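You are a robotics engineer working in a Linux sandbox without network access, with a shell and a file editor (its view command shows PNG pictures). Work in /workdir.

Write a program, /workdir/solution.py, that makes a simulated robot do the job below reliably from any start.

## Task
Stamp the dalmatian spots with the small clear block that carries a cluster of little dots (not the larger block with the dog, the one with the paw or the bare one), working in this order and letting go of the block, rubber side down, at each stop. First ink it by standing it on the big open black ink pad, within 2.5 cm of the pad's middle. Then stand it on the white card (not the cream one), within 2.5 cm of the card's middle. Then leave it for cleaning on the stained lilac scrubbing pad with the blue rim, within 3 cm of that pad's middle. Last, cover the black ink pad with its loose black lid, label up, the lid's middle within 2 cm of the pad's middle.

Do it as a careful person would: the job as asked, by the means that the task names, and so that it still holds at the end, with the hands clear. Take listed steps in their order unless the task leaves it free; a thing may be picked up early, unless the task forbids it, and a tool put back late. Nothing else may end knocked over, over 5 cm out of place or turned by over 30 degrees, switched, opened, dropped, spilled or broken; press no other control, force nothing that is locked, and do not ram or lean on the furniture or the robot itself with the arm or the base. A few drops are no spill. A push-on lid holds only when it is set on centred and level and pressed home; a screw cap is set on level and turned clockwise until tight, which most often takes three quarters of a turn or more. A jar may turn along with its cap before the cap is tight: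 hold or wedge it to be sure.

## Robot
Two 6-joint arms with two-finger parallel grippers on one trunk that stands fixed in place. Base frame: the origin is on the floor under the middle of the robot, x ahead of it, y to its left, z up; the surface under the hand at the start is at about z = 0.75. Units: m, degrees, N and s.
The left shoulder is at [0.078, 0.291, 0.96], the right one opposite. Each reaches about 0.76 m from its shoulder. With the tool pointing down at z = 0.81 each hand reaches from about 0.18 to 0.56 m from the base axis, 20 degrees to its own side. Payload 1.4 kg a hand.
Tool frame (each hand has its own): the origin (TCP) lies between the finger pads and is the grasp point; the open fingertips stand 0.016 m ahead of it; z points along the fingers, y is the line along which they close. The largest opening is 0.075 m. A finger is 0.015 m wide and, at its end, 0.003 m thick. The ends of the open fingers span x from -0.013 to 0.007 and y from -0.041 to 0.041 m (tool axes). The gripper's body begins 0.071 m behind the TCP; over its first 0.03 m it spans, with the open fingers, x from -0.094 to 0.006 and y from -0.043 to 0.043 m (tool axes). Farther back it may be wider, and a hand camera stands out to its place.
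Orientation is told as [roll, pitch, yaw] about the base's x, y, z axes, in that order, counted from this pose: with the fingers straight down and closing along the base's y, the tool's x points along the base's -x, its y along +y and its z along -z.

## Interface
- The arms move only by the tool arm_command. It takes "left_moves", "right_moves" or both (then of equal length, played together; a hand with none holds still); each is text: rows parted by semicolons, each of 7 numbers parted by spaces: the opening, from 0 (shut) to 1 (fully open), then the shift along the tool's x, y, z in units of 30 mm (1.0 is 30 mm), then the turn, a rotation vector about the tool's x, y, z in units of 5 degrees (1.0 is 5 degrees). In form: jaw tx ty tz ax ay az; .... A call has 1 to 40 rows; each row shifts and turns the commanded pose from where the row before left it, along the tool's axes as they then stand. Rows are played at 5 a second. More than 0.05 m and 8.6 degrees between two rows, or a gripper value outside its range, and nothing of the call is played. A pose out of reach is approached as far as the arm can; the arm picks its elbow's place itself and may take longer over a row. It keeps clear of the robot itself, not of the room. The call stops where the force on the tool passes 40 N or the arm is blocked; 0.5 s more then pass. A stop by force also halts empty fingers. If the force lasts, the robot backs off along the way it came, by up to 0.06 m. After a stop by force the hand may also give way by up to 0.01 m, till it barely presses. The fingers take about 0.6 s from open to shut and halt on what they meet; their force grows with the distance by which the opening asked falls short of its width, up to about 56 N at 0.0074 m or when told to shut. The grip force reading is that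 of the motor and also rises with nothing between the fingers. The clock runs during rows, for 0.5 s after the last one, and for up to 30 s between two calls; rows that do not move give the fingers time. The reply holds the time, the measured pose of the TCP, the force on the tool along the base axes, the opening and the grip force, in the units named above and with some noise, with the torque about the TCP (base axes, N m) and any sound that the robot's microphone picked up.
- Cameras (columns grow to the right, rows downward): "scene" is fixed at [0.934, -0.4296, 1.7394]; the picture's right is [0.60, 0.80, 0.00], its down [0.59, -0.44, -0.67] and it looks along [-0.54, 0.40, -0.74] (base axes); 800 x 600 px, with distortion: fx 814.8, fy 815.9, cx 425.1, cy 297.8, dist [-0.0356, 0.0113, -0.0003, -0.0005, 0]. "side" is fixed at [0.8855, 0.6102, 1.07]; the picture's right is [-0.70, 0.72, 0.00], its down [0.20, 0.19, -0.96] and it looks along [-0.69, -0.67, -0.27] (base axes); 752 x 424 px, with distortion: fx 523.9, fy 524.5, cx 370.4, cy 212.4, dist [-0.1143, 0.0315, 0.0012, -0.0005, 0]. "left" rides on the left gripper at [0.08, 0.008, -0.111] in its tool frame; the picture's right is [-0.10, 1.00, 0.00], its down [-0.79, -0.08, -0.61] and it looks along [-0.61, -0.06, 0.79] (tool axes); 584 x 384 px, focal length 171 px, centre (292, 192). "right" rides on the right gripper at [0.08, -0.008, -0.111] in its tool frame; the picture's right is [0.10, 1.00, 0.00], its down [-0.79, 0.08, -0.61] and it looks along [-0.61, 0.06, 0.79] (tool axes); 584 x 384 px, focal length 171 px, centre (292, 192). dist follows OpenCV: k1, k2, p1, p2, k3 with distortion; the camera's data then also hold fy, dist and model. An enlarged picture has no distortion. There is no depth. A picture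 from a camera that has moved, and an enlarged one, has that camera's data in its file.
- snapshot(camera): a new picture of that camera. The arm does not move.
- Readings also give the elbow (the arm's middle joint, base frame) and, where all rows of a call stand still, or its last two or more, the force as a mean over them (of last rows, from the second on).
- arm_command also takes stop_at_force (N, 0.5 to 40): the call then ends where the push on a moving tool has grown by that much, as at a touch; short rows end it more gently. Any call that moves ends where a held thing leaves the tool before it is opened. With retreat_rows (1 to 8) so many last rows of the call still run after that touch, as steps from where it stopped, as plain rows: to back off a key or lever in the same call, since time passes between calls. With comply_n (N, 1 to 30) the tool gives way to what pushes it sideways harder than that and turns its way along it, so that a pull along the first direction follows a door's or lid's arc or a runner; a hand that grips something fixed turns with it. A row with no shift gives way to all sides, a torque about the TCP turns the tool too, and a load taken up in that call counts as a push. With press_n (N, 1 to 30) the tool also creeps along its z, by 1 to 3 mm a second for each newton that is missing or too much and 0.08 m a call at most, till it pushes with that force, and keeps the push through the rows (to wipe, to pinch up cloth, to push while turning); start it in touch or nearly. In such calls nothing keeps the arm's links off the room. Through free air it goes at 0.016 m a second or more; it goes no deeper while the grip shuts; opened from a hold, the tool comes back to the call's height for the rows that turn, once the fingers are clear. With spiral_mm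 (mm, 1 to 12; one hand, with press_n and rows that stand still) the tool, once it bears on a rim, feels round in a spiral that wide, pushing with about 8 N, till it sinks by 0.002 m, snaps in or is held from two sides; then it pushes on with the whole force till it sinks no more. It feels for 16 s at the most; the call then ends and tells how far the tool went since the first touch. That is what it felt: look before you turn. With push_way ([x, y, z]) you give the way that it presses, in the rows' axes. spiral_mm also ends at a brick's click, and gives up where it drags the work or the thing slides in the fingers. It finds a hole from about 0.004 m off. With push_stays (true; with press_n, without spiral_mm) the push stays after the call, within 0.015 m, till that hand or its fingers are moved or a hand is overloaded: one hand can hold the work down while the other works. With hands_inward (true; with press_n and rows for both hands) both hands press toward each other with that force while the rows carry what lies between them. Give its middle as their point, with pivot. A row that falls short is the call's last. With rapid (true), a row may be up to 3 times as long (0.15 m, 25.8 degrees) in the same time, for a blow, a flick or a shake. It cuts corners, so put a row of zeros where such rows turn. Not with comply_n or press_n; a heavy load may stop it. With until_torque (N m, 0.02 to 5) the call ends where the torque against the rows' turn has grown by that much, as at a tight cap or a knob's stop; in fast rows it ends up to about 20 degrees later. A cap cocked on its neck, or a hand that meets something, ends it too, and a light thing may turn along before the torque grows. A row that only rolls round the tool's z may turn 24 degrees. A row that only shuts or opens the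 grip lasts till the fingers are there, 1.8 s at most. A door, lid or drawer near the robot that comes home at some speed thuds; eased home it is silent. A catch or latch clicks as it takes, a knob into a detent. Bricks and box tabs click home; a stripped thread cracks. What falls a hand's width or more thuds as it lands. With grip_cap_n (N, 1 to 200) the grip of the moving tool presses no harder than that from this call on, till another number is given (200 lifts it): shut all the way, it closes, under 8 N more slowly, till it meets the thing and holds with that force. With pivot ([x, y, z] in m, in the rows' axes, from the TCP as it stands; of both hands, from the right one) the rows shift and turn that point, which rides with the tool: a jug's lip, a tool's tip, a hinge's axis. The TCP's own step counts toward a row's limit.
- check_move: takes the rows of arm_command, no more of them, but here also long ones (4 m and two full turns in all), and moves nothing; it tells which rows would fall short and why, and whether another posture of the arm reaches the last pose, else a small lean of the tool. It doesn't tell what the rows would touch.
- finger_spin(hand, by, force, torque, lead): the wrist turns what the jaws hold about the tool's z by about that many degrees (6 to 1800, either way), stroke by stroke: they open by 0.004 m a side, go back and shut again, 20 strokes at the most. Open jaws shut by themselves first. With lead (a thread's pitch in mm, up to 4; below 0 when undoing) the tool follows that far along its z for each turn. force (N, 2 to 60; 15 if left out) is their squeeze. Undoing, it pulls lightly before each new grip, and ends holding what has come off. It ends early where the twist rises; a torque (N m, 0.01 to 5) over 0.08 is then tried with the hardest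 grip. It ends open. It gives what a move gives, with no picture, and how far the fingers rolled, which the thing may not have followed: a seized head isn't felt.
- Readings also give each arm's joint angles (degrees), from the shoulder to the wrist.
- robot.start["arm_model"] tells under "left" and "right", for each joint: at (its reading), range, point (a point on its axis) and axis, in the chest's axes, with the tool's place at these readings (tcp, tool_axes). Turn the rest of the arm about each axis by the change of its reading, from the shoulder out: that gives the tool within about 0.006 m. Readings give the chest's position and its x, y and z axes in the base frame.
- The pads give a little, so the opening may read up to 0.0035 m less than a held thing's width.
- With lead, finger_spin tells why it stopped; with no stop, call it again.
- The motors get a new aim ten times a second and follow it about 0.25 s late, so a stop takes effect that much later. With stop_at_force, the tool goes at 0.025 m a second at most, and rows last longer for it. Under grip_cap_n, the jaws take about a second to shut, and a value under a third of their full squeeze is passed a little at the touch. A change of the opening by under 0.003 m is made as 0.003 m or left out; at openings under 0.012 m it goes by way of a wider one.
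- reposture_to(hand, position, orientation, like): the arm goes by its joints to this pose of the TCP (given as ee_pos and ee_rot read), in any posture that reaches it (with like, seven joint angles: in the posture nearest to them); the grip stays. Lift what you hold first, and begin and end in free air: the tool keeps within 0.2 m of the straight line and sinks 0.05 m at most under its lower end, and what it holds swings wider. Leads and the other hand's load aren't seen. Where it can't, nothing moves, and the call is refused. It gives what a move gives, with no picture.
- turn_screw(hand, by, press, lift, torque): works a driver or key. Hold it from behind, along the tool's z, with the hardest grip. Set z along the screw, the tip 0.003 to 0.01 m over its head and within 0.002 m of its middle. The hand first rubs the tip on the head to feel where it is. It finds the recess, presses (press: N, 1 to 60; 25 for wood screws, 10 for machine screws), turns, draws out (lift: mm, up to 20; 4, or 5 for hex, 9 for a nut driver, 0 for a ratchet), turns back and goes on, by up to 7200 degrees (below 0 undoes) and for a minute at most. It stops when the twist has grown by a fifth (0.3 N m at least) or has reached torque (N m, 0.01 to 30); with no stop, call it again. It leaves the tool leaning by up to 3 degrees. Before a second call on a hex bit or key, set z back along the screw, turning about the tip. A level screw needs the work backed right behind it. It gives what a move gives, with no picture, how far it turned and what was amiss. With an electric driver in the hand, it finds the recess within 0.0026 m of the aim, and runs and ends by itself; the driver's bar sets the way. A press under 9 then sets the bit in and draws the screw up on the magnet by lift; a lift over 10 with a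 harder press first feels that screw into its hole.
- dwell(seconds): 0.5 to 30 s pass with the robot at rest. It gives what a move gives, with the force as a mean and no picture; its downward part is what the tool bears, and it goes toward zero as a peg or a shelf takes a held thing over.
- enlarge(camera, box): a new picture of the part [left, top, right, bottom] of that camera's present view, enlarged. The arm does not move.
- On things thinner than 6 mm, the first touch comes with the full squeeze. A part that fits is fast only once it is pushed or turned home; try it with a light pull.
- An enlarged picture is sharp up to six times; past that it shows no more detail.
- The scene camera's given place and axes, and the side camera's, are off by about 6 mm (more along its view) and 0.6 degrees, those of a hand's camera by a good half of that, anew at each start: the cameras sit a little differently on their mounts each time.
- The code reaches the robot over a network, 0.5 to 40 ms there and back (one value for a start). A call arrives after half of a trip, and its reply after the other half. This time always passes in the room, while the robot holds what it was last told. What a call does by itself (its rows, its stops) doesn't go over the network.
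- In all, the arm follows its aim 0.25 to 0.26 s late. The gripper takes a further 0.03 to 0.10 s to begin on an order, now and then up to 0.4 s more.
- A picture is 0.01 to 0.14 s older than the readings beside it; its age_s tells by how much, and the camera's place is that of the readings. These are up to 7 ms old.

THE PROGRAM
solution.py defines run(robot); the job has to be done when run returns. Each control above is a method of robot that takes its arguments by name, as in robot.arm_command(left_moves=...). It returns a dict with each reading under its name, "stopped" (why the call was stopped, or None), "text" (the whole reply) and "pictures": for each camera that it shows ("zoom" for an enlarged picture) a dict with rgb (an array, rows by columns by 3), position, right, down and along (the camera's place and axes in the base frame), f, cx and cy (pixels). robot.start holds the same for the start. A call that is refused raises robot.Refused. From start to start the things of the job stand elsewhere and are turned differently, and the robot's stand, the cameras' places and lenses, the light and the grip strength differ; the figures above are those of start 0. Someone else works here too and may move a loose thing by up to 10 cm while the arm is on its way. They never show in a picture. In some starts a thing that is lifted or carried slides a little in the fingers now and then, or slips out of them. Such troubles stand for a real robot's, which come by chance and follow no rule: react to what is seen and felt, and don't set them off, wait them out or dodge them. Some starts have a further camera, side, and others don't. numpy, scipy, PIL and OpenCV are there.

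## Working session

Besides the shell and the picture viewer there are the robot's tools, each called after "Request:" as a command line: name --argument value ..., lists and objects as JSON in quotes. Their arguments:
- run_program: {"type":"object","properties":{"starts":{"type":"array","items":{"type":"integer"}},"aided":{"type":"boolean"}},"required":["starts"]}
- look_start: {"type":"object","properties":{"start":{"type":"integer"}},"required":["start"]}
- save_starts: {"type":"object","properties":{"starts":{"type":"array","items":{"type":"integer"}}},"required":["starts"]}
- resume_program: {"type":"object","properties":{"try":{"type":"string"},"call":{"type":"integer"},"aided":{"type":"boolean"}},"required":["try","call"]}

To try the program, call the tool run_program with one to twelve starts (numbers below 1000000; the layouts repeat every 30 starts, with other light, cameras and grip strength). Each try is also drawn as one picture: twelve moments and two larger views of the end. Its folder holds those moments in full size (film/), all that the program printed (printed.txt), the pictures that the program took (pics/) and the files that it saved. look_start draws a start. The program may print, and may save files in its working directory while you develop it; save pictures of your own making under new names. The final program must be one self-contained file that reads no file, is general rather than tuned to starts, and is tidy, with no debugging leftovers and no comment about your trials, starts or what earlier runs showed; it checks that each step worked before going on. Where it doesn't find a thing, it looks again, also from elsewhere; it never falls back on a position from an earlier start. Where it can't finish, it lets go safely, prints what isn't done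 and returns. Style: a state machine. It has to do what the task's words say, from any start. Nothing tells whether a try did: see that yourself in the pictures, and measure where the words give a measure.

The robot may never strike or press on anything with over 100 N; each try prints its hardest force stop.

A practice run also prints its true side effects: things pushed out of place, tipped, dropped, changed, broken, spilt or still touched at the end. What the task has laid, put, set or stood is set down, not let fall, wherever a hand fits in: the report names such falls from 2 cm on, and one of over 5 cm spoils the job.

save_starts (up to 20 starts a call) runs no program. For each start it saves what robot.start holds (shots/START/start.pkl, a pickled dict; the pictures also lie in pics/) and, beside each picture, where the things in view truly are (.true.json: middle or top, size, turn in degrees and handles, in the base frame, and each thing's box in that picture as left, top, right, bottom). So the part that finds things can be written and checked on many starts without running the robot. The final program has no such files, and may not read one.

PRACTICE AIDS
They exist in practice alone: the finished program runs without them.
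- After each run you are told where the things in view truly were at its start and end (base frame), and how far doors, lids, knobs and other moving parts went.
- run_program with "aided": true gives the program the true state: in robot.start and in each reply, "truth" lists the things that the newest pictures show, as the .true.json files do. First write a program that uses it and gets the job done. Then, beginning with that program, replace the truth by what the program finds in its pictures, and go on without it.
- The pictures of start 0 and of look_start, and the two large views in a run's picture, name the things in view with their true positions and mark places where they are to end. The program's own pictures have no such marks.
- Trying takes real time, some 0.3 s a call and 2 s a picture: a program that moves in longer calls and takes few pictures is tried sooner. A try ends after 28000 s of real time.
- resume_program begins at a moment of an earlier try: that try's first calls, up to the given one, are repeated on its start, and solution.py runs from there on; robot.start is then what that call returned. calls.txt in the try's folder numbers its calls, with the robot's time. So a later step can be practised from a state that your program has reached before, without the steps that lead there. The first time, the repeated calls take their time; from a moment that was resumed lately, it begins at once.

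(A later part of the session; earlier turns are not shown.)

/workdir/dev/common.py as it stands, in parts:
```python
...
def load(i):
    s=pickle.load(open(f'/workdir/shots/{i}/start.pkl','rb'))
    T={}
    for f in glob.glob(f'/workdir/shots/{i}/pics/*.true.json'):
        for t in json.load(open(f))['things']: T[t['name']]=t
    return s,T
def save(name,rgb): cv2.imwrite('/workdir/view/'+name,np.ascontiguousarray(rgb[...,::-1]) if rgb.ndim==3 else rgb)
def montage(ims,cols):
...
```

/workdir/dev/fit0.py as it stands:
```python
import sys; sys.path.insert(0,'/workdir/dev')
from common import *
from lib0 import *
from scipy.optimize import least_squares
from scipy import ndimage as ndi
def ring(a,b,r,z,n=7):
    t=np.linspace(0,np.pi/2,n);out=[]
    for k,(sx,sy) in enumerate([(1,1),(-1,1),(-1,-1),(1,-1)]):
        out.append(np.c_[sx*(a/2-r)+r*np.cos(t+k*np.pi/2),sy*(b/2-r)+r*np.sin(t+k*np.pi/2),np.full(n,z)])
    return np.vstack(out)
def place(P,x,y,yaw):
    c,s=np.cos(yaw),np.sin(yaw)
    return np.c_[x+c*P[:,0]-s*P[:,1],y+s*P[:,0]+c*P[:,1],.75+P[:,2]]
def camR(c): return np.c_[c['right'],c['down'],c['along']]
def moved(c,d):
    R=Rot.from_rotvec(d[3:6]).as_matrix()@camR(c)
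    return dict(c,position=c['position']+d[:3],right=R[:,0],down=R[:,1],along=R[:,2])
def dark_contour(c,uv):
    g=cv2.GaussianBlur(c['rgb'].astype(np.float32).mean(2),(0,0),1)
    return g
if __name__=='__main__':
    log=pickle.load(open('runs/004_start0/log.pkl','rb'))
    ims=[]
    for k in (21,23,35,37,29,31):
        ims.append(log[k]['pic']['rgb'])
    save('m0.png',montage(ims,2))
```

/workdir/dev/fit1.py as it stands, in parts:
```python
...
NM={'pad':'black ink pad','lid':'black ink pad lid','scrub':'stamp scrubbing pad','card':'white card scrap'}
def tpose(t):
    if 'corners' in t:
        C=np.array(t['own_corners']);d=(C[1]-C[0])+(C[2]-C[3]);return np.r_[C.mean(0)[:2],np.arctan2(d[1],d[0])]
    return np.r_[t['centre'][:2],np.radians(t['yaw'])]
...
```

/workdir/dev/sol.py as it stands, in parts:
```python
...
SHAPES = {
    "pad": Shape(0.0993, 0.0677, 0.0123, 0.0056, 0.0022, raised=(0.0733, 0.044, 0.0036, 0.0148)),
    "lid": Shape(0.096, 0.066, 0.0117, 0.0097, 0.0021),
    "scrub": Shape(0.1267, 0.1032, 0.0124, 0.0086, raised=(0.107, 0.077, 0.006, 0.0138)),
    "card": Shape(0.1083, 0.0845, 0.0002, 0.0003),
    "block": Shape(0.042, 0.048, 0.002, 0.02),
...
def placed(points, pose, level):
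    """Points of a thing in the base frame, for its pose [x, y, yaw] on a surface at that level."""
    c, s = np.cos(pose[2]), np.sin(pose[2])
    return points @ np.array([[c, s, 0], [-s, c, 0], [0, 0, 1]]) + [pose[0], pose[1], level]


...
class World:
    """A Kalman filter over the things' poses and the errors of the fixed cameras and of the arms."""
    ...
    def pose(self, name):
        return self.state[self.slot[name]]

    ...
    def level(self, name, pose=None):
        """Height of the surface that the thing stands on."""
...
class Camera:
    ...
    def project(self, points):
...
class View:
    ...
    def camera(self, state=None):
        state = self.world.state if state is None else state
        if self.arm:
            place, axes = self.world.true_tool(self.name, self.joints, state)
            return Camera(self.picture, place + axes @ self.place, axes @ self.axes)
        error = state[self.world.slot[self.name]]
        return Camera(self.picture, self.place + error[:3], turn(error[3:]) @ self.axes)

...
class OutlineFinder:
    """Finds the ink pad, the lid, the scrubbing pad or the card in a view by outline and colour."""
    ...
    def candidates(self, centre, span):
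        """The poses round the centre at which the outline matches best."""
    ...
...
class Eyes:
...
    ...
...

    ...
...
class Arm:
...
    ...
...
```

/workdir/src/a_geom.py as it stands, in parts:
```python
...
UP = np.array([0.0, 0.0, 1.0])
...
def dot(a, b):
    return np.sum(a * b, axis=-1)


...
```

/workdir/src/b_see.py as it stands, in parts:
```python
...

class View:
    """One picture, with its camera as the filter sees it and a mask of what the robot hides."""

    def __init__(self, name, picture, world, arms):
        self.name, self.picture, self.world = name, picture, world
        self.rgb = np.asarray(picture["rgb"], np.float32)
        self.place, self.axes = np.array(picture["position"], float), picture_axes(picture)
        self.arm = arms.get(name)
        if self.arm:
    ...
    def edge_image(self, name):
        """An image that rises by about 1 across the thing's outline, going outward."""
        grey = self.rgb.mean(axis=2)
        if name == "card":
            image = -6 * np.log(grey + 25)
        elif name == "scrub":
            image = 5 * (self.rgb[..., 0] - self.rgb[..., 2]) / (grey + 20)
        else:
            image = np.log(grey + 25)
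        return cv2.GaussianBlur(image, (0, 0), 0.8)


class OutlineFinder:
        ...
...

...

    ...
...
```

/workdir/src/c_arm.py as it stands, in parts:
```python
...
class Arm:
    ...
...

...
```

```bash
            facing = np.round(np.arctan2(-way[:, 0], way[:, 1]) / (2 * np.pi) * self.DIRECTIONS).astype(int)
            cells = np.round((points[1:] + points[:-1]) / (4 * self.CELL)).astype(int) + border
            total = sum(maps[k][row:row + size, col:col + size] for k, (col, row) in zip(facing, cells))
            scores.append(total[..., 0] / (total[..., 1] + 8))
        best = np.max(scores, axis=0)
        rows, cols = np.nonzero((best == ndimage.maximum_filter(best, 7)) & (best > 0.38))
        for k in np.argsort(-best[rows, cols])[:6]:
            row, col = rows[k], cols[k]
            yield np.r_[places[row, col, :2], yaws[np.argmax([score[row, col] for score in scores])]]

    def colours_match(self, state, pose):
        """Whether the top face has this thing's colours, measured against the desk round it."""
        camera, level = self.view.camera(state), self.world.level(self.name, pose)

        def colours(points):
            pixels = camera.project(placed(points, pose, level))
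            return sample(self.view.rgb, pixels)[self.view.shows(pixels)] + 5

        def patch(half_length, ys):
            return colours(np.array([(x, y, self.shape.height) for y in ys
                                     for x in np.linspace(-half_length, half_length, 9)]))

        desk = colours(self.shape.foot * np.r_[1 + 0.016 / self.shape.half, 1])
        top = patch(0.7 * self.shape.half[0], np.linspace(-0.6, 0.6, 7) * self.shape.half[1])
        if len(desk) < 4 or len(top) < 10:
            return False
        desk = np.percentile(desk, 60, axis=0)
        top = top / desk
        bright = top.mean(axis=1)
        red, green, blue = np.median(top, axis=0) / np.median(bright)
        if self.name == "pad":
            return np.mean(bright < 0.55) > 0.88
        if self.name == "scrub":
            return blue - green > 0.08 and red > green - 0.02
        if self.name == "card":
            return np.mean(bright > 1.0) > 0.75 and abs(blue - red) < 0.12
        strips = [patch(0.035, [y, 3.5 * y]) / desk for y in (-0.0065, 0.0065)]
        return any(len(strip) > 5 and np.mean(strip.mean(axis=1) > 0.62) > 0.7 for strip in strips)

    def edges(self, state, level, reach):
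        """Edges near the outline as it would look in that state."""
        camera, pose = self.view.camera(state), state[self.world.slot[self.name]]
        solid = placed(self.shape.points, pose, level)
        if camera.depth(solid).min() < 0.02:
            return None
        corners = camera.project(solid)
        hull = cv2.convexHull(np.float32(corners), returnPoints=False)[:, 0]
        hull = np.r_[hull, hull[0]]
        way = np.diff(corners[hull], axis=0)
        length = np.r_[0, np.cumsum(np.linalg.norm(way, axis=1))]
        stops = (np.arange(100) + 0.5) / 100 * length[-1]
        points = np.stack([np.interp(stops, length, self.shape.points[hull, k]) for k in range(3)], axis=1)
        way = way[np.searchsorted(length, stops) - 1]
        normals = way[:, ::-1] * [1, -1] / np.linalg.norm(way, axis=1, keepdims=True)
        pixels = camera.project(placed(points, pose, level))
        reach = np.ceil(max(reach * camera.scale(solid.mean(axis=0)), 2))
        seen = np.all([self.view.shows(pixels + k * (reach + 1) * normals) for k in (-1, 0, 1)], axis=0)
        if seen.sum() < 20:
            return None
        found, rise = steepest_rise(self.image, pixels[seen], normals[seen], reach)
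        return self.Edges(points[seen], normals[seen], found, rise > max(0.06, 0.25 * np.median(rise)), seen.mean())

    def refine(self, pose):
        """Fit the outline from a rough pose: the fit, the share in sight and the share that agrees."""
        world, names = self.world, (self.view.name, self.name)
        slot, level = world.slot[self.name], world.level(self.name, pose)
        scale = self.view.camera().scale(np.r_[pose[:2], level])

        def pixels(state, points):
            return self.view.camera(state).project(placed(points, state[slot], level))

        start = world.state.copy()
        start[slot] = pose
        marks = self.shape.foot[::5]
        rough = pixels(start, marks)
        fit = world.fit(lambda state: (pixels(state, marks) - rough).ravel() / (0.003 * scale), names, start)
        noise = 0.25 + 0.0004 * scale
        for reach in (0.007, 0.004, 0.002):
            edges = self.edges(fit.state, level, reach)
            if edges is None or edges.strong.sum() < 12:
                return None, 0.0, 0.0

            def misses(state, edges=edges):
                return dot(pixels(state, edges.points) - edges.found, edges.normals)[edges.strong] / noise

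            fit = world.fit(misses, names, fit.state, outlier=reach / 0.0015, weight=0.2)
        return fit, edges.share, np.sum(np.abs(misses(fit.state)) < 2) / len(edges.points)

    def confirm(self, pose):
        """Take the thing to be near this pose if the picture bears that out."""
        world, name = self.world, self.name
        pose = np.r_[pose[:2], world.pose(name)[2] + wrap(pose[2] - world.pose(name)[2], np.pi)]
        if name in world.known:
            fit, share, agree = self.refine(pose)
            if fit and fit.surprise < 22 and share > 0.28 and agree > 0.7:
                if self.colours_match(fit.state, fit.state[world.slot[name]]):
                    world.accept(fit)
                    return True
        before = world.state.copy(), world.cov.copy()
        world.put(name, pose, world.ANYWHERE)
        fit, share, agree = self.refine(pose)
        if fit and share > 0.55 and agree > 0.72 and self.colours_match(fit.state, fit.state[world.slot[name]]):
            world.accept(fit)
            return True
        world.state, world.cov = before
        return False

    def find(self):
        world, name = self.world, self.name
        centre, span = np.mean(DESK, axis=1), np.ptp(DESK, axis=1).max() / 2
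        if name in world.known:
            if self.edges(world.state, world.level(name), 0.004) is None:
                return False
            if self.confirm(world.pose(name)):
                return True
            centre, span = world.pose(name), 0.14
        return any(on_desk(pose) and self.colours_match(world.state, pose) and self.confirm(pose)
                   for pose in self.candidates(centre, span))


class DotFinder:
    """Finds the small block in a view by the pattern of its brownish rubber dots."""

    CELL = 0.0006
    CLUSTER = np.array([0.002, -0.0095, 0.0])

    def __init__(self, view):
        self.view, self.world = view, view.world

    def dot_pixels(self, camera, points, level):
        return camera.project(camera.through_block(points, level + SHAPES["block"].height))

    def redness(self, grid, level):
        camera = self.view.camera()
        pixels = self.dot_pixels(camera, grid, level)
        blur = max(0.4 * self.CELL * camera.scale(grid.mean(axis=(0, 1))), 0.3)
        flat = np.log(sample(cv2.GaussianBlur(self.view.rgb, (0, 0), blur), pixels) + 30)
        red = np.clip(flat[..., 0] - flat[..., 1:].mean(axis=2), -0.3, 0.3)
        seen = np.float32(self.view.shows(pixels))
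        around = cv2.GaussianBlur(red * seen, (0, 0), 5) / (cv2.GaussianBlur(seen, (0, 0), 5) + 1e-3)
        return cv2.GaussianBlur(np.clip(red - around, -0.06, 0.06) * seen, (0, 0), 0.7)

    def template(self, yaw, span):
        """The dots round their cluster's middle, filtered as the picture is."""
        grid = level_grid((0, 0), span, self.CELL, 0)[..., None, :2]
        centres = placed(DOTS * [1, 1, 0] - self.CLUSTER, (0, 0, yaw), 0)[:, :2]
        inside = (DOTS[:, 2] - np.linalg.norm(grid - centres, axis=-1)).max(axis=-1)
        dots = np.float32(np.clip(inside / self.CELL + 0.5, 0, 1))
        return cv2.GaussianBlur(dots - cv2.GaussianBlur(dots, (0, 0), 5), (0, 0), 0.8)

    def best_match(self, centre, span, level, yaws):
        """The best score and pose of the block whose dots lie within span of the centre."""
        size = 0.016
        grid = level_grid(centre, span + size, self.CELL, level + 0.001)
        image = self.redness(grid, level)
        image += np.float32(np.random.default_rng(0).normal(0, 5e-4, image.shape))
        upright = self.template(0.0, 1.5 * size)
        middle, half = len(upright) // 2, round(size / self.CELL)
        best = (-1.0, None)
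        for yaw in yaws:
            warp = cv2.getRotationMatrix2D((middle, middle), -np.degrees(yaw), 1.0)
            warp[:, 2] -= middle - half
            template = cv2.warpAffine(upright, warp, (2 * half + 1, 2 * half + 1))
            _, score, _, (col, row) = cv2.minMaxLoc(cv2.matchTemplate(image, template, cv2.TM_CCOEFF_NORMED))
            if score > best[0]:
                place = placed(-self.CLUSTER, np.r_[grid[row + half, col + half, :2], yaw], 0)
                best = (score, np.r_[place[:2], yaw])
        return best

    def find(self, centre, span):
        world, slot = self.world, self.world.slot["block"]
        level = world.level("block", centre)
        score, pose = self.best_match(centre, span, level, np.radians(np.arange(0, 360, 6)))
        if score < 0.35:
            return False
        cluster = placed(self.CLUSTER, pose, 0)
        score, pose = self.best_match(cluster, 0.004, level, pose[2] + np.radians(np.arange(-6, 6.1, 1)))
        self.score = score
        if score < 0.55 or not on_desk(pose):
            return False
        marks = self.CLUSTER + 0.012 * heading(np.radians([0, 120, 240])) + 0.001 * UP
        camera = self.view.camera()
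        found = self.dot_pixels(camera, placed(marks, pose, level), level)
        noise = 0.0007 * camera.scale(np.r_[pose[:2], level])
        level = world.level("block", pose)

        def misses(state):
            pixels = self.dot_pixels(self.view.camera(state), placed(marks, state[slot], level), level)
            return (pixels - found).ravel() / noise

        world.put("block", pose, world.ANYWHERE)
        world.accept(world.fit(misses, (self.view.name, "block"), world.state))
        return True


def on_desk(place):
    return all(low < value < high for value, (low, high) in zip(place, DESK))


class Eyes:
    """Takes pictures and brings what they show into the world."""

    FINGER_BOX = [202, 140, 382, 258]

    def __init__(self, robot, world, arms):
        self.robot, self.world, self.arms = robot, world, arms
        self.whole = dict(robot.start["pictures"])
        self.fixed = [name for name in ("scene", "side") if name in self.whole]

    def view(self, camera, picture=None):
        self.whole[camera] = picture or self.robot.snapshot(camera=camera)["pictures"][camera]
        return View(camera, self.whole[camera], self.world, self.arms)

    def fingers(self, side):
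        return self.robot.enlarge(camera=side, box=self.FINGER_BOX)["pictures"]["zoom"]

    def enlarged(self, view, centre, span):
        """An enlarged view of a square of the desk, or None where this camera can't see it."""
        camera = view.camera()
        square = level_grid(centre, span, span / 2, TABLE + 0.02).reshape(-1, 3)
        pixels = camera.project(square)
        sight = camera.place - square.mean(axis=0)
        if view.shows(pixels).mean() < 0.25 or sight[2] < 0.35 * np.linalg.norm(sight):
            return None
        size = np.array(view.clear.shape[::-1])
        pixels = np.clip(pixels, 0, size)
        half = size / 2 * np.clip((np.ptp(pixels, axis=0) / size).max(), 1 / 6, 1)
        middle = np.clip((pixels.min(axis=0) + pixels.max(axis=0)) / 2, half, size - half)
        box = [int(value) for value in np.r_[middle - half, middle + half]]
        picture = self.robot.enlarge(camera=view.name, box=box)["pictures"]["zoom"]
        return View(view.name, picture, self.world, self.arms)

    def noted(self, name):
        self.world.known.add(name)
        self.world.ever_seen.add(name)

    def outlines(self, view):
        """The outlined things that this view shows."""
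        world, seen = self.world, set()
        held = {arm.holds for arm in self.arms.values()}
        if "block" in world.known - held:
            view.hide_solid(placed(SHAPES["block"].points, world.pose("block"), world.level("block")), 0.003)
        if "lid" in world.known - held and world.level("lid") > TABLE:
            held.add("pad")
        for name in sorted(set(OUTLINED) - held, key=lambda n: (n not in world.known, OUTLINED.index(n))):
            if OutlineFinder(view, name).find():
                self.noted(name)
                seen.add(name)
        return seen

    def block(self, view, centre, span):
        close = self.enlarged(view, centre, span + 0.02)
        found = close is not None and DotFinder(close).find(centre, span)
        if found:
            self.noted("block")
        return found

    def look(self, cameras, wanted=None):
        """Look through one camera after the other until the wanted thing is seen."""
        for camera in cameras:
            view = self.view(camera)
            seen = self.outlines(view)
            if wanted in seen or wanted == "block" and self.block(view, self.world.pose("block"), 0.04):
                return True
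        return False

    def sweep_for_block(self, cameras, near, tiles):
        """Go through enlarged pictures of the desk, from the likeliest place outward."""
        views = [self.view(camera) for camera in cameras]
        centres = [centre for centre in level_grid(near, 0.64, 0.16, TABLE).reshape(-1, 3) if on_desk(centre)]
        centres.sort(key=lambda centre: np.linalg.norm(centre[:2] - near[:2]))
        return any(self.block(view, centre, 0.095) for centre in centres[:tiles] for view in views)

E
cat > src/c_arm.py <<'E'

# ---------------------------------------------------------------- moving

class Interrupted(Exception):
    """A move ended early: the hand met something or lost what it held."""


class Arm:
    """One arm: moves its tool to true stations and corrects for the joints' friction."""

    ROW_SHIFT, ROW_TURN, MOST_ROWS = 0.03, np.radians(5), 40

    def __init__(self, robot, side, world):
        self.robot, self.side, self.world = robot, side, world
        self.mount = np.zeros(6)
        self.holds, self.load = None, None
        self.jaw = 1.0
        self.read(robot.start)
        self.aim = self.place, self.axes
        self.lead = np.zeros(3)

    def read(self, reply):
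        self.place = np.array(reply[self.side + "_ee_pos"], float)
        upright = Rotation.from_euler("xyz", reply[self.side + "_ee_rot"], degrees=True).as_matrix()
        self.axes = upright @ np.diag([-1.0, 1.0, -1.0])
        self.joints = joints_for(self.side, self.place, self.axes)[0]
        self.gap = reply[self.side + "_opening"]

    def to_tool(self, picture):
        """Place and axes of this hand's camera in the tool's frame."""
        return self.axes.T @ (picture["position"] - self.place), self.axes.T @ picture_axes(picture)

    def station(self):
        return station_of(*self.world.true_tool(self.side, self.joints))

    def body_room(self, stations, gap):
        """How far the hand stays from the robot's base plate and from the arm's own column."""
        axes = tool_axes(stations)
        hand = np.vstack([*finger_points(gap), PALM, CAMERA_BOX])
        points = stations[..., None, :3] + hand @ np.swapaxes(axes, -1, -2)
        plate = np.maximum(points[..., 0] - PLATE_FRONT, points[..., 2] - PLATE_TOP).min(axis=-1)
        camera = stations[..., :3] + axes @ CAMERA_PLACE - ARM_BASE[self.side]
        return np.minimum(plate, np.linalg.norm(camera[..., :2], axis=-1) - COLUMN_RADIUS)

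    def path(self, start, end):
        """Stations on an arc round the arm's base, bent where needed to stay in reach and clear."""
        def polar(station):
            angle = bearing(self.side, station)
            radius = np.linalg.norm((station[:3] - ARM_BASE[self.side])[:2])
            return np.r_[radius, angle, station[2], wrap(station[3] - angle), station[4]]

        share = np.linspace(0, 1, 61)
        radius, angle, z, yaw, tilt = (polar(start) + share[:, None] * (polar(end) - polar(start))).T
        step = 0.002 * np.minimum(1, 10 * np.minimum(share, 1 - share))
        for _ in range(30):
            stations = np.c_[(ARM_BASE[self.side] + radius[:, None] * heading(angle))[:, :2], z, yaw + angle, tilt]
            too_far = self.world.readings_for(self.side, stations)[1] < 0.002
            too_near = self.body_room(stations, self.jaw * FULL_GAP) < 0.002
            if not np.any(too_far | too_near):
                break
            radius = radius + step * (1.0 * too_near - too_far)
        return stations

    def rows_to(self, station, pace):
        """Rows that lead the commanded pose to the station, and the pose in which they leave it."""
        place, axes = self.aim
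        start = station_of(*self.world.true_tool(self.side, joints_for(self.side, place - self.used_lead, axes)[0]))
        points, frames = links_at(self.side, self.world.readings_for(self.side, self.path(start, station))[0])
        share = np.linspace(0, 1, len(frames))[:, None]
        places = points[-1] + (1 - share) * (place - points[-1][0]) + share * self.lead
        frames = frames @ turn((1 - share) * turn_between(frames[0], axes))
        effort = np.r_[0, np.cumsum(np.maximum(
            np.linalg.norm(np.diff(places, axis=0), axis=1) / pace,
            np.linalg.norm(turn_between(frames[:-1], frames[1:]), axis=1) / np.radians(6)))]
        count = int(effort[-1]) + 1
        marks = np.r_[np.arange(count) + 0.5, count] * effort[-1] / count
        rows = []
        for k in np.minimum(np.searchsorted(effort, marks), len(effort) - 1)[:-1].tolist() + [-1]:
            rows.append(np.r_[axes.T @ (places[k] - place) / self.ROW_SHIFT, turn_between(axes, frames[k]) / self.ROW_TURN])
            place, axes = places[k], frames[k]
        return rows, (place, axes)

    def play(self, rows, **options):
        for first in range(0, len(rows), self.MOST_ROWS):
            text = "; ".join(" ".join(f"{value:.5f}" for value in (self.jaw, *row))
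                             for row in rows[first:first + self.MOST_ROWS])
            place, axes = self.place, self.axes
            reply = self.robot.arm_command(**{self.side + "_moves": text}, **options)
            self.read(reply)
            self.world.arm_moved(self.side, np.linalg.norm(self.place - place) / 0.25
                                 + np.linalg.norm(turn_between(axes, self.axes)) / 1.5)
            if reply["stopped"]:
                self.aim = self.place, self.axes
                self.lead = self.used_lead = np.zeros(3)
                raise Interrupted(f"{self.side} hand: {reply['stopped']}")

    def move(self, station, pace=0.02, **options):
        rows, self.aim = self.rows_to(station, pace)
        self.used_lead = self.lead
        self.play(rows + [np.zeros(6)], **options)

    def travel(self, station, pace=0.03):
        self.lead = np.zeros(3)
        self.move(station, pace)

    def settle(self, station, level=0.0015, upright=0.002, tries=6, most_lead=0.02):
        """Go to the station, then lead the command by what the tool falls short until it is there."""
        self.move(station, 0.012)
        start = self.lead
        for _ in range(tries):
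            short = station[:3] - self.station()[:3]
            if np.linalg.norm(short[:2]) < level and abs(short[2]) < upright:
                break
            self.lead = np.clip(start + np.clip(self.lead + 0.8 * short - start, -most_lead, most_lead), -0.025, 0.025)
            self.move(station, 0.012)
        return station[:3] - self.station()[:3]

    def set_gap(self, gap, **options):
        self.jaw = float(np.clip(gap / FULL_GAP, 0, 1))
        self.play([np.zeros(6)] * 5, **options)

E
sed -i 's/        self.lead = np.zeros(3)\n\n    def read/XX/' src/c_arm.py
python - <<'E'
s=open('/workdir/src/c_arm.py').read()
s=s.replace("""        self.aim = self.place, self.axes
        self.lead = np.zeros(3)

    def read""","""        self.aim = self.place, self.axes
        self.lead = self.used_lead = np.zeros(3)

    def read""")
open('/workdir/src/c_arm.py','w').write(s)
E
cat > dev/build.sh <<'E'
#!/bin/sh
cd /workdir
cat src/a_geom.py src/b_see.py src/c_arm.py src/d_job.py > dev/sol.py
cp dev/sol.py solution.py
[ "$1" = dev ] && cat dev/wrap.py >> solution.py
exit 0
E
chmod +x dev/build.sh; touch src/d_job.py; cat src/a_geom.py src/b_see.py src/c_arm.py > dev/sol.py
cat > dev/t_start.py <<'E'
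import sys,time; sys.path.insert(0,'/workdir/dev')
from fit1 import load,tpose,NM,save,montage,np,cv2
import sol as S
class R: pass
for i in map(int,sys.argv[1:]) if len(sys.argv)>1 else range(40):
    s,T=load(i);r=R();r.start=s;w=S.World();arms={h:S.Arm(r,h,w) for h in S.SIDES};e=S.Eyes(r,w,arms);t=time.time();out=[]
    for c in ('scene','left','right','side'):
        seen=e.outlines(e.view(c,s['pictures'][c]));out.append(c+':'+''.join(n[0] if n in seen else '-' for n in S.OUTLINED))
    err=[f"{k} {(w.pose(k)[0]-tpose(T[n])[0])*1e3:5.1f} {(w.pose(k)[1]-tpose(T[n])[1])*1e3:5.1f} {np.degrees(S.wrap(w.pose(k)[2]-tpose(T[n])[2],np.pi)):4.1f}" if k in w.known and n in T else k+' ???' for k,n in NM.items()]
    print(i,*out,'|',*err,'%.1fs'%(time.time()-t),flush=True)
E
python dev/t_start.py
```

```text
0 scene:plsc left:plsc right:pls- side:plsc | pad  -7.4  -2.8  0.1 lid  -9.1  -2.5 -0.3 scrub  -8.0  -0.1 -0.6 card  -5.2  -2.0 -0.5 3.6s
1 scene:p-sc left:plsc right:plsc side:plsc | pad  -0.5  -1.3 -0.1 lid  -1.4  -5.4  0.3 scrub  -1.5   0.6  0.2 card   0.3  -0.8 -0.2 4.0s
2 scene:p-sc left:plsc right:-ls- side:plsc | pad  -4.9  -0.1  0.2 lid  -7.1  -1.7  0.5 scrub  -7.8   5.2  0.7 card  -4.0   0.7 -0.3 3.5s
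3 scene:plsc left:plsc right:pls- side:plsc | pad  -0.2  -3.8 -0.5 lid   0.1  -7.0  0.0 scrub  -0.4  -1.4 -0.1 card   2.1  -4.2 -0.5 3.0s
4 scene:plsc left:plsc right:pls- side:plsc | pad   5.3  -6.4 -0.1 lid   6.6  -7.9 -0.1 scrub   4.8  -3.0 -0.2 card   6.7  -4.3 -0.3 2.8s
5 scene:plsc left:-lsc right:pls- side:plsc | pad  -0.4   4.0 -0.8 lid  -0.8   4.2 -0.2 scrub  -0.9   4.7  0.1 card   0.9   4.7 -0.5 3.5s
6 scene:pl-c left:p-sc right:pls- side:plsc | pad  -0.8  -5.6  0.6 lid  -1.4  -9.1  0.1 scrub  -3.2  -3.1  0.9 card  -0.3  -2.2  0.0 4.5s
7 scene:plsc left:plsc right:pls- side:plsc | pad  -3.3  -5.0  0.3 lid  -6.2  -4.5 -0.0 scrub  -3.9  -1.4 -0.8 card  -2.0  -3.6 -0.7 3.0s
8 scene:plsc left:plsc right:plsc side:plsc | pad  -5.7  -0.0 -0.2 lid  -7.4   0.2 -0.2 scrub  -7.9   3.4  0.4 card  -8.0  -0.4 -0.3 2.8s
9 scene:p-sc left:plsc right:pls- side:plsc | pad   2.3   0.4  0.3 lid   0.3  -4.5  0.4 scrub  -0.5   1.4  0.7 card   2.1   0.7 -0.1 3.5s
10 scene:plsc left:plsc right:pls- side:--sc | pad  -5.9 -10.5 -0.3 lid  -7.4 -12.1 -0.5 scrub  -6.0  -4.5 -0.1 card  -5.5  -6.4 -0.2 3.1s
11 scene:plsc left:plsc right:pls- side:plsc | pad   3.4  -5.1  0.1 lid   1.4  -9.3  0.5 scrub  -0.2  -3.0  0.6 card   1.8  -2.1  0.1 2.9s
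12 scene:plsc left:plsc right:--sc side:plsc | pad   0.2   1.0 -0.4 lid   0.9  -0.7 -0.1 scrub  -1.2   1.9 -0.4 card   0.2   1.0  0.1 2.6s
13 scene:pl-c left:p-sc right:pls- side:plsc | pad   0.7  -3.9  0.2 lid  -1.6  -6.4 -0.2 scrub   0.1   1.3 -0.1 card   1.0  -2.7 -0.4 3.8s
14 scene:pls- left:p-sc right:plsc side:-ls- | pad   8.7   2.0 -0.0 lid   6.8  -1.2 -0.2 scrub   8.9   4.8 -0.3 card   9.7   3.4 -0.4 4.9s
15 scene:plsc left:plsc right:pls- side:plsc | pad  -3.9  -4.1 -0.6 lid  -4.9  -3.6 -0.2 scrub  -4.3  -0.7 -0.2 card  -2.3  -2.5 -0.5 3.4s
16 scene:plsc left:plsc right:pls- side:plsc | pad   7.0  -1.9 -0.5 lid   6.1  -4.7 -0.3 scrub   7.5   0.6 -0.6 card   8.6  -1.2 -0.5 3.5s
17 scene:p-sc left:plsc right:-ls- side:plsc | pad   0.6  -6.6  0.6 lid  -0.3  -9.0  0.4 scrub  -2.4  -5.7  0.5 card   0.9  -5.5  0.0 4.6s
18 scene:p-sc left:p-sc right:pls- side:plsc | pad  -0.8  -3.2 -0.2 lid  -3.0  -4.5  0.1 scrub  -2.6  -0.9  0.3 card  -0.6  -1.3 -0.2 5.0s
19 scene:plsc left:p-sc right:pls- side:plsc | pad  -2.1  -1.8 -0.4 lid  -2.9  -4.4 -0.0 scrub  -2.9   0.3 -0.3 card  -1.0  -0.6 -0.3 3.4s
20 scene:plsc left:p-sc right:p-s- side:p-sc | pad  -5.7  -5.3  0.2 lid  72.1 213.7 43.8 scrub  -7.0  -0.0 -0.0 card  -5.1  -2.4 -0.1 4.7s
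21 scene:plsc left:plsc right:pls- side:plsc | pad  -3.4  -3.1  0.6 lid  -5.5  -4.4  0.3 scrub  -6.8   0.5 -0.4 card  -3.4  -1.3  0.0 3.7s
22 scene:plsc left:p-sc right:--sc side:p-sc | pad  -1.5   2.8 -0.3 lid -21.4 371.2 -22.0 scrub  -0.8   4.0 -0.6 card  -0.4   2.6 -0.5 4.2s
23 scene:plsc left:plsc right:p-s- side:-lsc | pad   1.1  -3.5 -0.1 lid  -0.5  -3.2 -0.6 scrub   0.8  -1.6 -0.2 card   1.5  -2.0 -0.4 3.9s
24 scene:p-sc left:plsc right:---c side:plsc | pad   5.5  -4.3  0.3 lid   5.1  -8.6  0.9 scrub   4.4  -2.5 -0.5 card   5.6  -3.5 -0.2 4.5s
25 scene:p-sc left:plsc right:pls- side:plsc | pad   3.8  -1.8  0.9 lid   3.6  -6.6  0.9 scrub   2.7   2.4  0.5 card   2.5   1.1  0.2 4.5s
26 scene:plsc left:-lsc right:pls- side:plsc | pad  -3.3  -3.0 -0.1 lid  -5.4  -3.5 -0.2 scrub  -3.3  -0.4 -0.3 card  -2.8  -1.1 -0.3 3.5s
27 scene:plsc left:plsc right:pls- side:plsc | pad   3.9   0.8  0.4 lid   3.9  -2.7  0.2 scrub   1.6   1.3  0.9 card   4.3   2.5 -0.1 3.0s
28 scene:p-sc left:plsc right:pls- side:plsc | pad   2.1  -8.7  0.4 lid   2.4 -13.7  0.1 scrub   1.8  -6.4 -0.3 card   3.4  -7.9 -0.3 4.2s
29 scene:plsc left:plsc right:plsc side:plsc | pad   0.2   2.9 -0.4 lid  -1.0  -4.4 -0.1 scrub   0.6   5.2  0.1 card   3.0   1.6 -0.6 3.1s
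30 scene:plsc left:plsc right:pls- side:plsc | pad  -1.0 -10.4 -0.0 lid  -4.4  -9.8 -0.3 scrub  -1.2  -4.4 -0.9 card  -0.2  -7.5 -0.1 2.8s
31 scene:plsc left:plsc right:pl-c side:plsc | pad  -2.6  -3.5 -0.3 lid  -5.4  -7.3 -0.5 scrub  -2.6  -2.5  0.1 card  -1.3  -2.8 -0.5 2.8s
32 scene:plsc left:plsc right:pls- side:plsc | pad  -1.8   3.1  0.4 lid  -5.5   0.1 -0.5 scrub  -4.0   5.8  0.7 card  -1.2   4.3 -0.3 3.0s
33 scene:plsc left:pls- right:pls- side:plsc | pad  -2.9   5.2 -0.4 lid  -1.8   2.1  0.2 scrub  -3.7   7.4  0.3 card  -0.7   4.7 -0.3 2.9s
34 scene:plsc left:plsc right:plsc side:plsc | pad  -2.3  -2.2 -0.0 lid  -1.6  -2.7 -0.3 scrub  -2.1  -0.3  0.0 card  -0.6  -0.8 -0.4 3.1s
35 scene:plsc left:-lsc right:pls- side:plsc | pad   5.5  -3.7  0.1 lid   2.4  -2.0 -0.1 scrub   3.9   5.5  0.3 card   5.0  -1.3 -0.0 3.1s
36 scene:p-sc left:p-sc right:pls- side:plsc | pad  -3.1  -2.3  0.5 lid  -6.5  -6.4 -0.3 scrub  -4.8   0.5  0.5 card  -2.0   0.0 -0.2 3.7s
37 scene:plsc left:plsc right:pls- side:plsc | pad   3.6  -5.4  0.4 lid  -0.8  -5.6 -0.5 scrub   1.8  -0.1 -0.7 card   3.1  -2.3 -0.0 2.9s
38 scene:p-sc left:plsc right:pls- side:plsc | pad   7.4  -6.2  0.2 lid   5.0  -4.7 -0.1 scrub   5.0  -3.4 -0.0 card   7.2  -4.0 -0.3 3.4s
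39 scene:p-sc left:-lsc right:pls- side:plsc | pad   9.0  -0.1  0.0 lid   6.3  -2.7  0.1 scrub   8.4   1.6  0.3 card  10.5  -0.0 -0.5 3.3s
```

```bash
cd /workdir && cat > dev/t_dbg.py <<'E'
import sys,time; sys.path.insert(0,'/workdir/dev')
from fit1 import load,tpose,NM,save,montage,np,cv2
import sol as S
class R: pass
def draw(v,w,names=None):
    im=v.rgb.copy();im[v.clear<.5]=im[v.clear<.5]*.6+[0,0,90];im=im.astype(np.uint8)
    for k in names or w.known:
        uv=v.camera().project(S.placed(S.SHAPES[k].points,w.pose(k),w.level(k)))
        cv2.polylines(im,[cv2.convexHull((uv*16).astype(np.int32))],True,(255,0,0) if k=='lid' else (0,255,0),1,cv2.LINE_AA,4)
    return im
if __name__=='__main__':
  ims=[]
  for i,cs in ((20,['scene','left']),(22,['scene','left']),(2,['scene']),(9,['scene']),(17,['scene']),(18,['scene']),(24,['scene'])):
    s,T=load(i);r=R();r.start=s;w=S.World();arms={h:S.Arm(r,h,w) for h in S.SIDES};e=S.Eyes(r,w,arms)
    for c in cs:
        v=e.view(c,s['pictures'][c]);e.outlines(v);ims.append(draw(v,w))
        f=S.OutlineFinder(v,'lid');print(i,c,tpose(T[NM['lid']]),[(p.round(3).tolist(),bool(f.colours_match(w.state,p))) for p in f.candidates([.46,0],.48)])
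  save('m0.png',cv2.resize(montage(ims,3),None,fx=.7,fy=.7,interpolation=cv2.INTER_AREA))
E
python dev/t_dbg.py
```

```text
20 scene [ 0.302  -0.008  -1.5708] [([0.424, -0.116, 0.262], False), ([0.288, -0.008, 1.571], True), ([0.404, 0.244, 2.356], True), ([0.368, 0.212, 2.356], True), ([0.132, 0.092, 1.571], False), ([0.668, -0.268, 1.571], True)]
20 left [ 0.302  -0.008  -1.5708] [([0.42, -0.132, 0.262], False), ([0.292, -0.012, 1.571], True), ([0.128, 0.084, 1.571], False), ([0.128, 0.104, 1.571], False), ([0.132, 0.14, 1.44], False), ([0.104, -0.156, 1.571], False)]
22 scene [ 0.373  -0.063  -1.5708] [([0.48, -0.064, 2.749], False), ([0.368, -0.076, 1.571], False), ([0.396, 0.276, 1.309], True), ([0.344, 0.292, 1.178], True), ([0.168, -0.028, 0.131], False), ([0.084, 0.4, 1.571], False)]
22 left [ 0.373  -0.063  -1.5708] [([0.368, -0.06, 1.571], False), ([0.48, -0.052, 2.749], False), ([0.124, 0.296, 1.44], False), ([0.128, 0.32, 1.44], False), ([0.168, 0.156, 2.618], False), ([0.12, -0.192, 1.571], False)]
2 scene [ 0.31   -0.191  -1.5708] [([0.524, -0.02, 1.833], False), ([0.312, -0.188, 1.571], True), ([0.432, 0.2, 0.262], True), ([0.416, 0.252, 0.262], True), ([0.228, -0.48, 0.654], False), ([0.096, -0.084, 1.702], False)]
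9 scene [ 0.32   -0.337  -1.5708] [([0.312, -0.344, 1.571], True), ([0.464, -0.06, 0.262], False), ([0.332, 0.192, 2.618], True), ([0.368, 0.236, 2.356], True), ([0.832, 0.172, 0.654], False), ([0.152, 0.468, 2.225], False)]
17 scene [ 0.368  -0.178  -1.5708] [([0.48, -0.004, 2.356], False), ([0.368, -0.184, 1.571], True), ([0.36, 0.244, 0.262], True), ([0.608, -0.036, 0.0], True), ([0.356, 0.3, 0.0], True), ([0.196, 0.4, 0.262], False)]
18 scene [ 0.257  -0.109  -1.5708] [([0.46, -0.136, 2.749], False), ([0.248, -0.108, 1.571], True), ([0.132, -0.008, 1.571], False), ([0.132, -0.06, 1.571], False), ([0.284, 0.228, 2.749], True), ([0.252, 0.184, 2.749], True)]
24 scene [ 0.35   -0.151  -1.5708] [([0.352, -0.148, 1.571], False), ([0.412, 0.088, 0.262], False), ([0.3, 0.328, 0.0], True), ([0.192, -0.276, 1.44], False), ([0.304, 0.376, 0.0], True), ([0.596, -0.236, 1.44], False)]
```

View /workdir/view/m0.png

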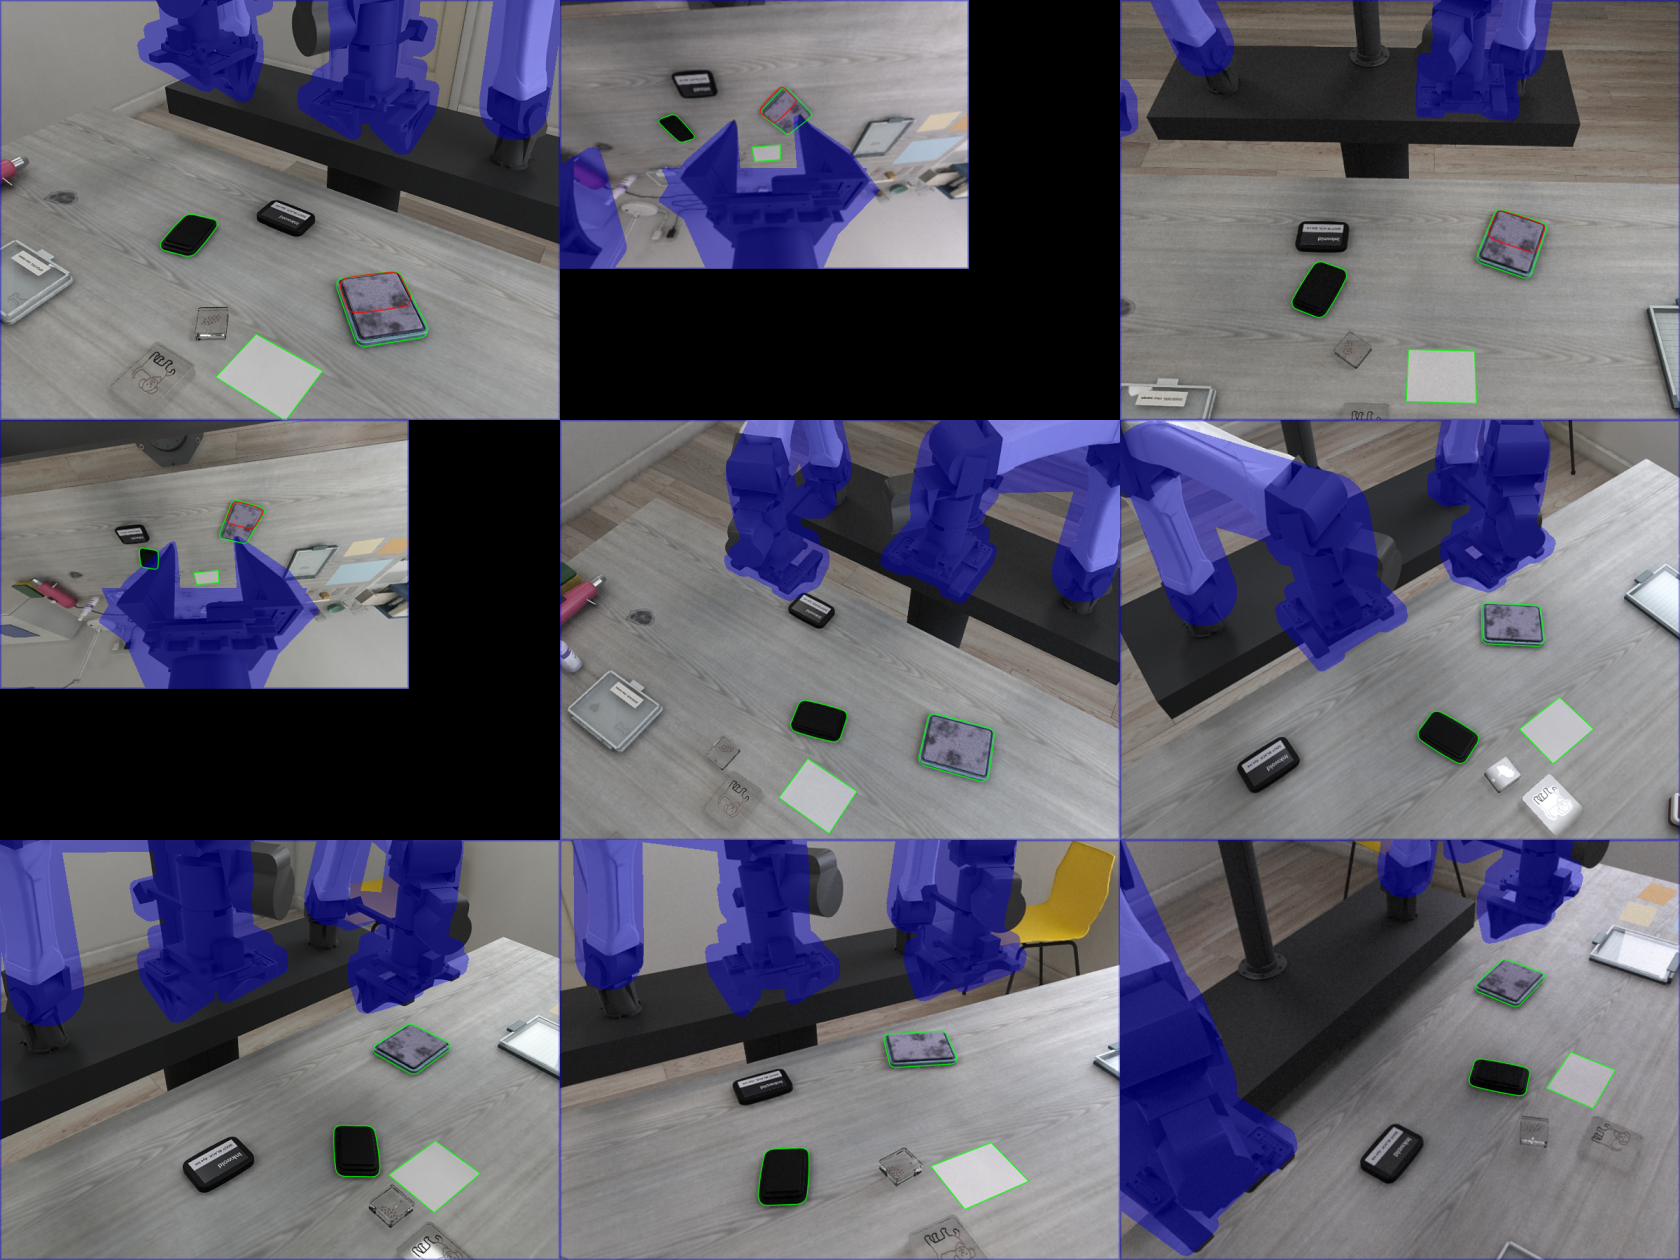

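```bash
cd /workdir && python - <<'E'
s=open('src/b_see.py').read()
old=s[s.index("        strips = [patch(0.035"):s.index("    def edges(self")]
new='''        rim = colours(self.shape.foot * np.r_[1 - 0.004 / self.shape.half, 1] + self.shape.rim * UP) / desk
        strips = [patch(0.033, [y, 2 * y]) / desk for y in (-0.01, 0.01)]
        return (len(rim) > 5 and np.mean(rim.mean(axis=1) < 0.55) > 0.6
                and any(len(strip) > 5 and np.mean(strip.mean(axis=1) > 0.6) > 0.6 for strip in strips))

'''
s=s.replace(old,new)
s=s.replace("            image = np.log(grey + 25)\n","            image = DARK(grey)\n").replace("class View:","DARK=lambda g:np.log(g+25)\nclass View:")
open('src/b_see.py','w').write(s)
E
cat src/a_geom.py src/b_see.py src/c_arm.py > dev/sol.py
cat > dev/t_bias.py <<'E'
import sys,time,pickle; sys.path.insert(0,'/workdir/dev')
from fit1 import load,tpose,NM,save,montage,np,cv2
import sol as S
class R: pass
off=float(sys.argv[1]);S.DARK=lambda g:np.log(g+off)/np.log((140+off)/(15+off))*1.4
B={k:[] for k in S.OUTLINED};sc=[];miss=0
for i in range(0,24):
    s,T=load(i);r=R();r.start=s;w=S.World();arms={h:S.Arm(r,h,w) for h in S.SIDES};e=S.Eyes(r,w,arms)
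    for c in ('scene','left','right'): miss+=4-len(e.outlines(e.view(c,s['pictures'][c])))
    P=np.array([w.pose(k)[:2] for k in NM]);Q=np.array([tpose(T[n])[:2] for n in NM.values()]);P-=P.mean(0);Q-=Q.mean(0);sc.append((P*Q).sum()/(Q*Q).sum()-1)
    for c in ('scene','left','right'):
      v=e.view(c,s['pictures'][c])
      for k in S.OUTLINED:
        f=S.OutlineFinder(v,k);E=f.edges(w.state,.75,.002)
        if E is not None and E.share>.9: B[k].append(np.median(S.dot(E.found-v.camera().project(S.placed(E.points,w.pose(k),.75)),E.normals)[E.strong]))
print(off,'miss',miss,'scale %.4f sd %.4f'%(np.mean(sc),np.std(sc)),{k:(round(np.mean(b),2),round(np.std(b),2)) for k,b in B.items()})
E
export OMP_NUM_THREADS=1; (python dev/t_bias.py 25 & python dev/t_bias.py 100; wait); (python dev/t_bias.py 300 & python dev/t_bias.py 3000; wait)
```

```text
Traceback (most recent call last):
  File "/workdir/dev/t_bias.py", line 9, in <module>
    for c in ('scene','left','right'): miss+=4-len(e.outlines(e.view(c,s['pictures'][c])))
                                                   ~~~~~~~~~~^^^^^^^^^^^^^^^^^^^^^^^^^^^^
  File "/workdir/dev/sol.py", line 748, in outlines
    if OutlineFinder(view, name).find():
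       ~~~~~~~~~~~~~~~~~~~~~~~~~~~~~~^^
  File "/workdir/dev/sol.py", line 619, in find
    return any(on_desk(pose) and self.colours_match(world.state, pose) and self.confirm(pose)
  File "/workdir/dev/sol.py", line 620, in <genexpr>
    for pose in self.candidates(centre, span))
                ~~~~~~~~~~~~~~~^^^^^^^^^^^^^^
  File "/workdir/dev/sol.py", line 489, in candidates
    maps = self.responses(grid)
  File "/workdir/dev/sol.py", line 472, in responses
    slope = np.dstack([cv2.Sobel(flat, cv2.CV_32F, 1, 0), cv2.Sobel(flat, cv2.CV_32F, 0, 1)]) / 2.5
                       ~~~~~~~~~^^^^^^^^^^^^^^^^^^^^^^^^
cv2.error: OpenCV(4.12.0) /io/opencv/modules/imgproc/src/filter.simd.hpp:3096: error: (-213:The function/feature is not implemented) Unsupported combination of buffer format (=6), and destination format (=5) in function 'getLinearColumnFilter'

Traceback (most recent call last):
  File "/workdir/dev/t_bias.py", line 9, in <module>
    for c in ('scene','left','right'): miss+=4-len(e.outlines(e.view(c,s['pictures'][c])))
                                                   ~~~~~~~~~~^^^^^^^^^^^^^^^^^^^^^^^^^^^^
  File "/workdir/dev/sol.py", line 748, in outlines
    if OutlineFinder(view, name).find():
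       ~~~~~~~~~~~~~~~~~~~~~~~~~~~~~~^^
  File "/workdir/dev/sol.py", line 619, in find
    return any(on_desk(pose) and self.colours_match(world.state, pose) and self.confirm(pose)
  File "/workdir/dev/sol.py", line 620, in <genexpr>
    for pose in self.candidates(centre, span))
                ~~~~~~~~~~~~~~~^^^^^^^^^^^^^^
  File "/workdir/dev/sol.py", line 489, in candidates
    maps = self.responses(grid)
  File "/workdir/dev/sol.py", line 472, in responses
    slope = np.dstack([cv2.Sobel(flat, cv2.CV_32F, 1, 0), cv2.Sobel(flat, cv2.CV_32F, 0, 1)]) / 2.5
                       ~~~~~~~~~^^^^^^^^^^^^^^^^^^^^^^^^
cv2.error: OpenCV(4.12.0) /io/opencv/modules/imgproc/src/filter.simd.hpp:3096: error: (-213:The function/feature is not implemented) Unsupported combination of buffer format (=6), and destination format (=5) in function 'getLinearColumnFilter'

Traceback (most recent call last):
  File "/workdir/dev/t_bias.py", line 9, in <module>
    for c in ('scene','left','right'): miss+=4-len(e.outlines(e.view(c,s['pictures'][c])))
                                                   ~~~~~~~~~~^^^^^^^^^^^^^^^^^^^^^^^^^^^^
  File "/workdir/dev/sol.py", line 748, in outlines
    if OutlineFinder(view, name).find():
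       ~~~~~~~~~~~~~~~~~~~~~~~~~~~~~~^^
  File "/workdir/dev/sol.py", line 619, in find
    return any(on_desk(pose) and self.colours_match(world.state, pose) and self.confirm(pose)
  File "/workdir/dev/sol.py", line 620, in <genexpr>
    for pose in self.candidates(centre, span))
                ~~~~~~~~~~~~~~~^^^^^^^^^^^^^^
  File "/workdir/dev/sol.py", line 489, in candidates
    maps = self.responses(grid)
  File "/workdir/dev/sol.py", line 472, in responses
    slope = np.dstack([cv2.Sobel(flat, cv2.CV_32F, 1, 0), cv2.Sobel(flat, cv2.CV_32F, 0, 1)]) / 2.5
                       ~~~~~~~~~^^^^^^^^^^^^^^^^^^^^^^^^
cv2.error: OpenCV(4.12.0) /io/opencv/modules/imgproc/src/filter.simd.hpp:3096: error: (-213:The function/feature is not implemented) Unsupported combination of buffer format (=6), and destination format (=5) in function 'getLinearColumnFilter'

Traceback (most recent call last):
  File "/workdir/dev/t_bias.py", line 9, in <module>
    for c in ('scene','left','right'): miss+=4-len(e.outlines(e.view(c,s['pictures'][c])))
                                                   ~~~~~~~~~~^^^^^^^^^^^^^^^^^^^^^^^^^^^^
  File "/workdir/dev/sol.py", line 748, in outlines
    if OutlineFinder(view, name).find():
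       ~~~~~~~~~~~~~~~~~~~~~~~~~~~~~~^^
  File "/workdir/dev/sol.py", line 619, in find
    return any(on_desk(pose) and self.colours_match(world.state, pose) and self.confirm(pose)
  File "/workdir/dev/sol.py", line 620, in <genexpr>
    for pose in self.candidates(centre, span))
                ~~~~~~~~~~~~~~~^^^^^^^^^^^^^^
  File "/workdir/dev/sol.py", line 489, in candidates
    maps = self.responses(grid)
  File "/workdir/dev/sol.py", line 472, in responses
    slope = np.dstack([cv2.Sobel(flat, cv2.CV_32F, 1, 0), cv2.Sobel(flat, cv2.CV_32F, 0, 1)]) / 2.5
                       ~~~~~~~~~^^^^^^^^^^^^^^^^^^^^^^^^
cv2.error: OpenCV(4.12.0) /io/opencv/modules/imgproc/src/filter.simd.hpp:3096: error: (-213:The function/feature is not implemented) Unsupported combination of buffer format (=6), and destination format (=5) in function 'getLinearColumnFilter'
```

```bash
cd /workdir && sed -i 's|/np.log((140+off)/(15+off))\*1.4|/float(np.log((140+off)/(15+off)))*1.4|' dev/t_bias.py
export OMP_NUM_THREADS=1; (python dev/t_bias.py 25 & python dev/t_bias.py 100; wait) 2>&1 | tail -4; (python dev/t_bias.py 300 & python dev/t_bias.py 3000; wait) 2>&1 | tail -4
```

```text
25.0 miss 34 scale 0.0103 sd 0.0064 {'pad': (np.float64(-0.12), np.float64(0.19)), 'lid': (np.float64(-0.12), np.float64(0.13)), 'scrub': (np.float64(0.08), np.float64(0.15)), 'card': (np.float64(0.12), np.float64(0.1))}
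100.0 miss 34 scale 0.0087 sd 0.0058 {'pad': (np.float64(-0.07), np.float64(0.18)), 'lid': (np.float64(-0.1), np.float64(0.19)), 'scrub': (np.float64(0.07), np.float64(0.13)), 'card': (np.float64(0.09), np.float64(0.1))}
300.0 miss 35 scale 0.0069 sd 0.0016 {'pad': (np.float64(-0.05), np.float64(0.17)), 'lid': (np.float64(-0.11), np.float64(0.1)), 'scrub': (np.float64(0.06), np.float64(0.13)), 'card': (np.float64(0.07), np.float64(0.1))}
3000.0 miss 35 scale 0.0063 sd 0.0016 {'pad': (np.float64(-0.03), np.float64(0.16)), 'lid': (np.float64(-0.1), np.float64(0.09)), 'scrub': (np.float64(0.05), np.float64(0.12)), 'card': (np.float64(0.06), np.float64(0.1))}
```

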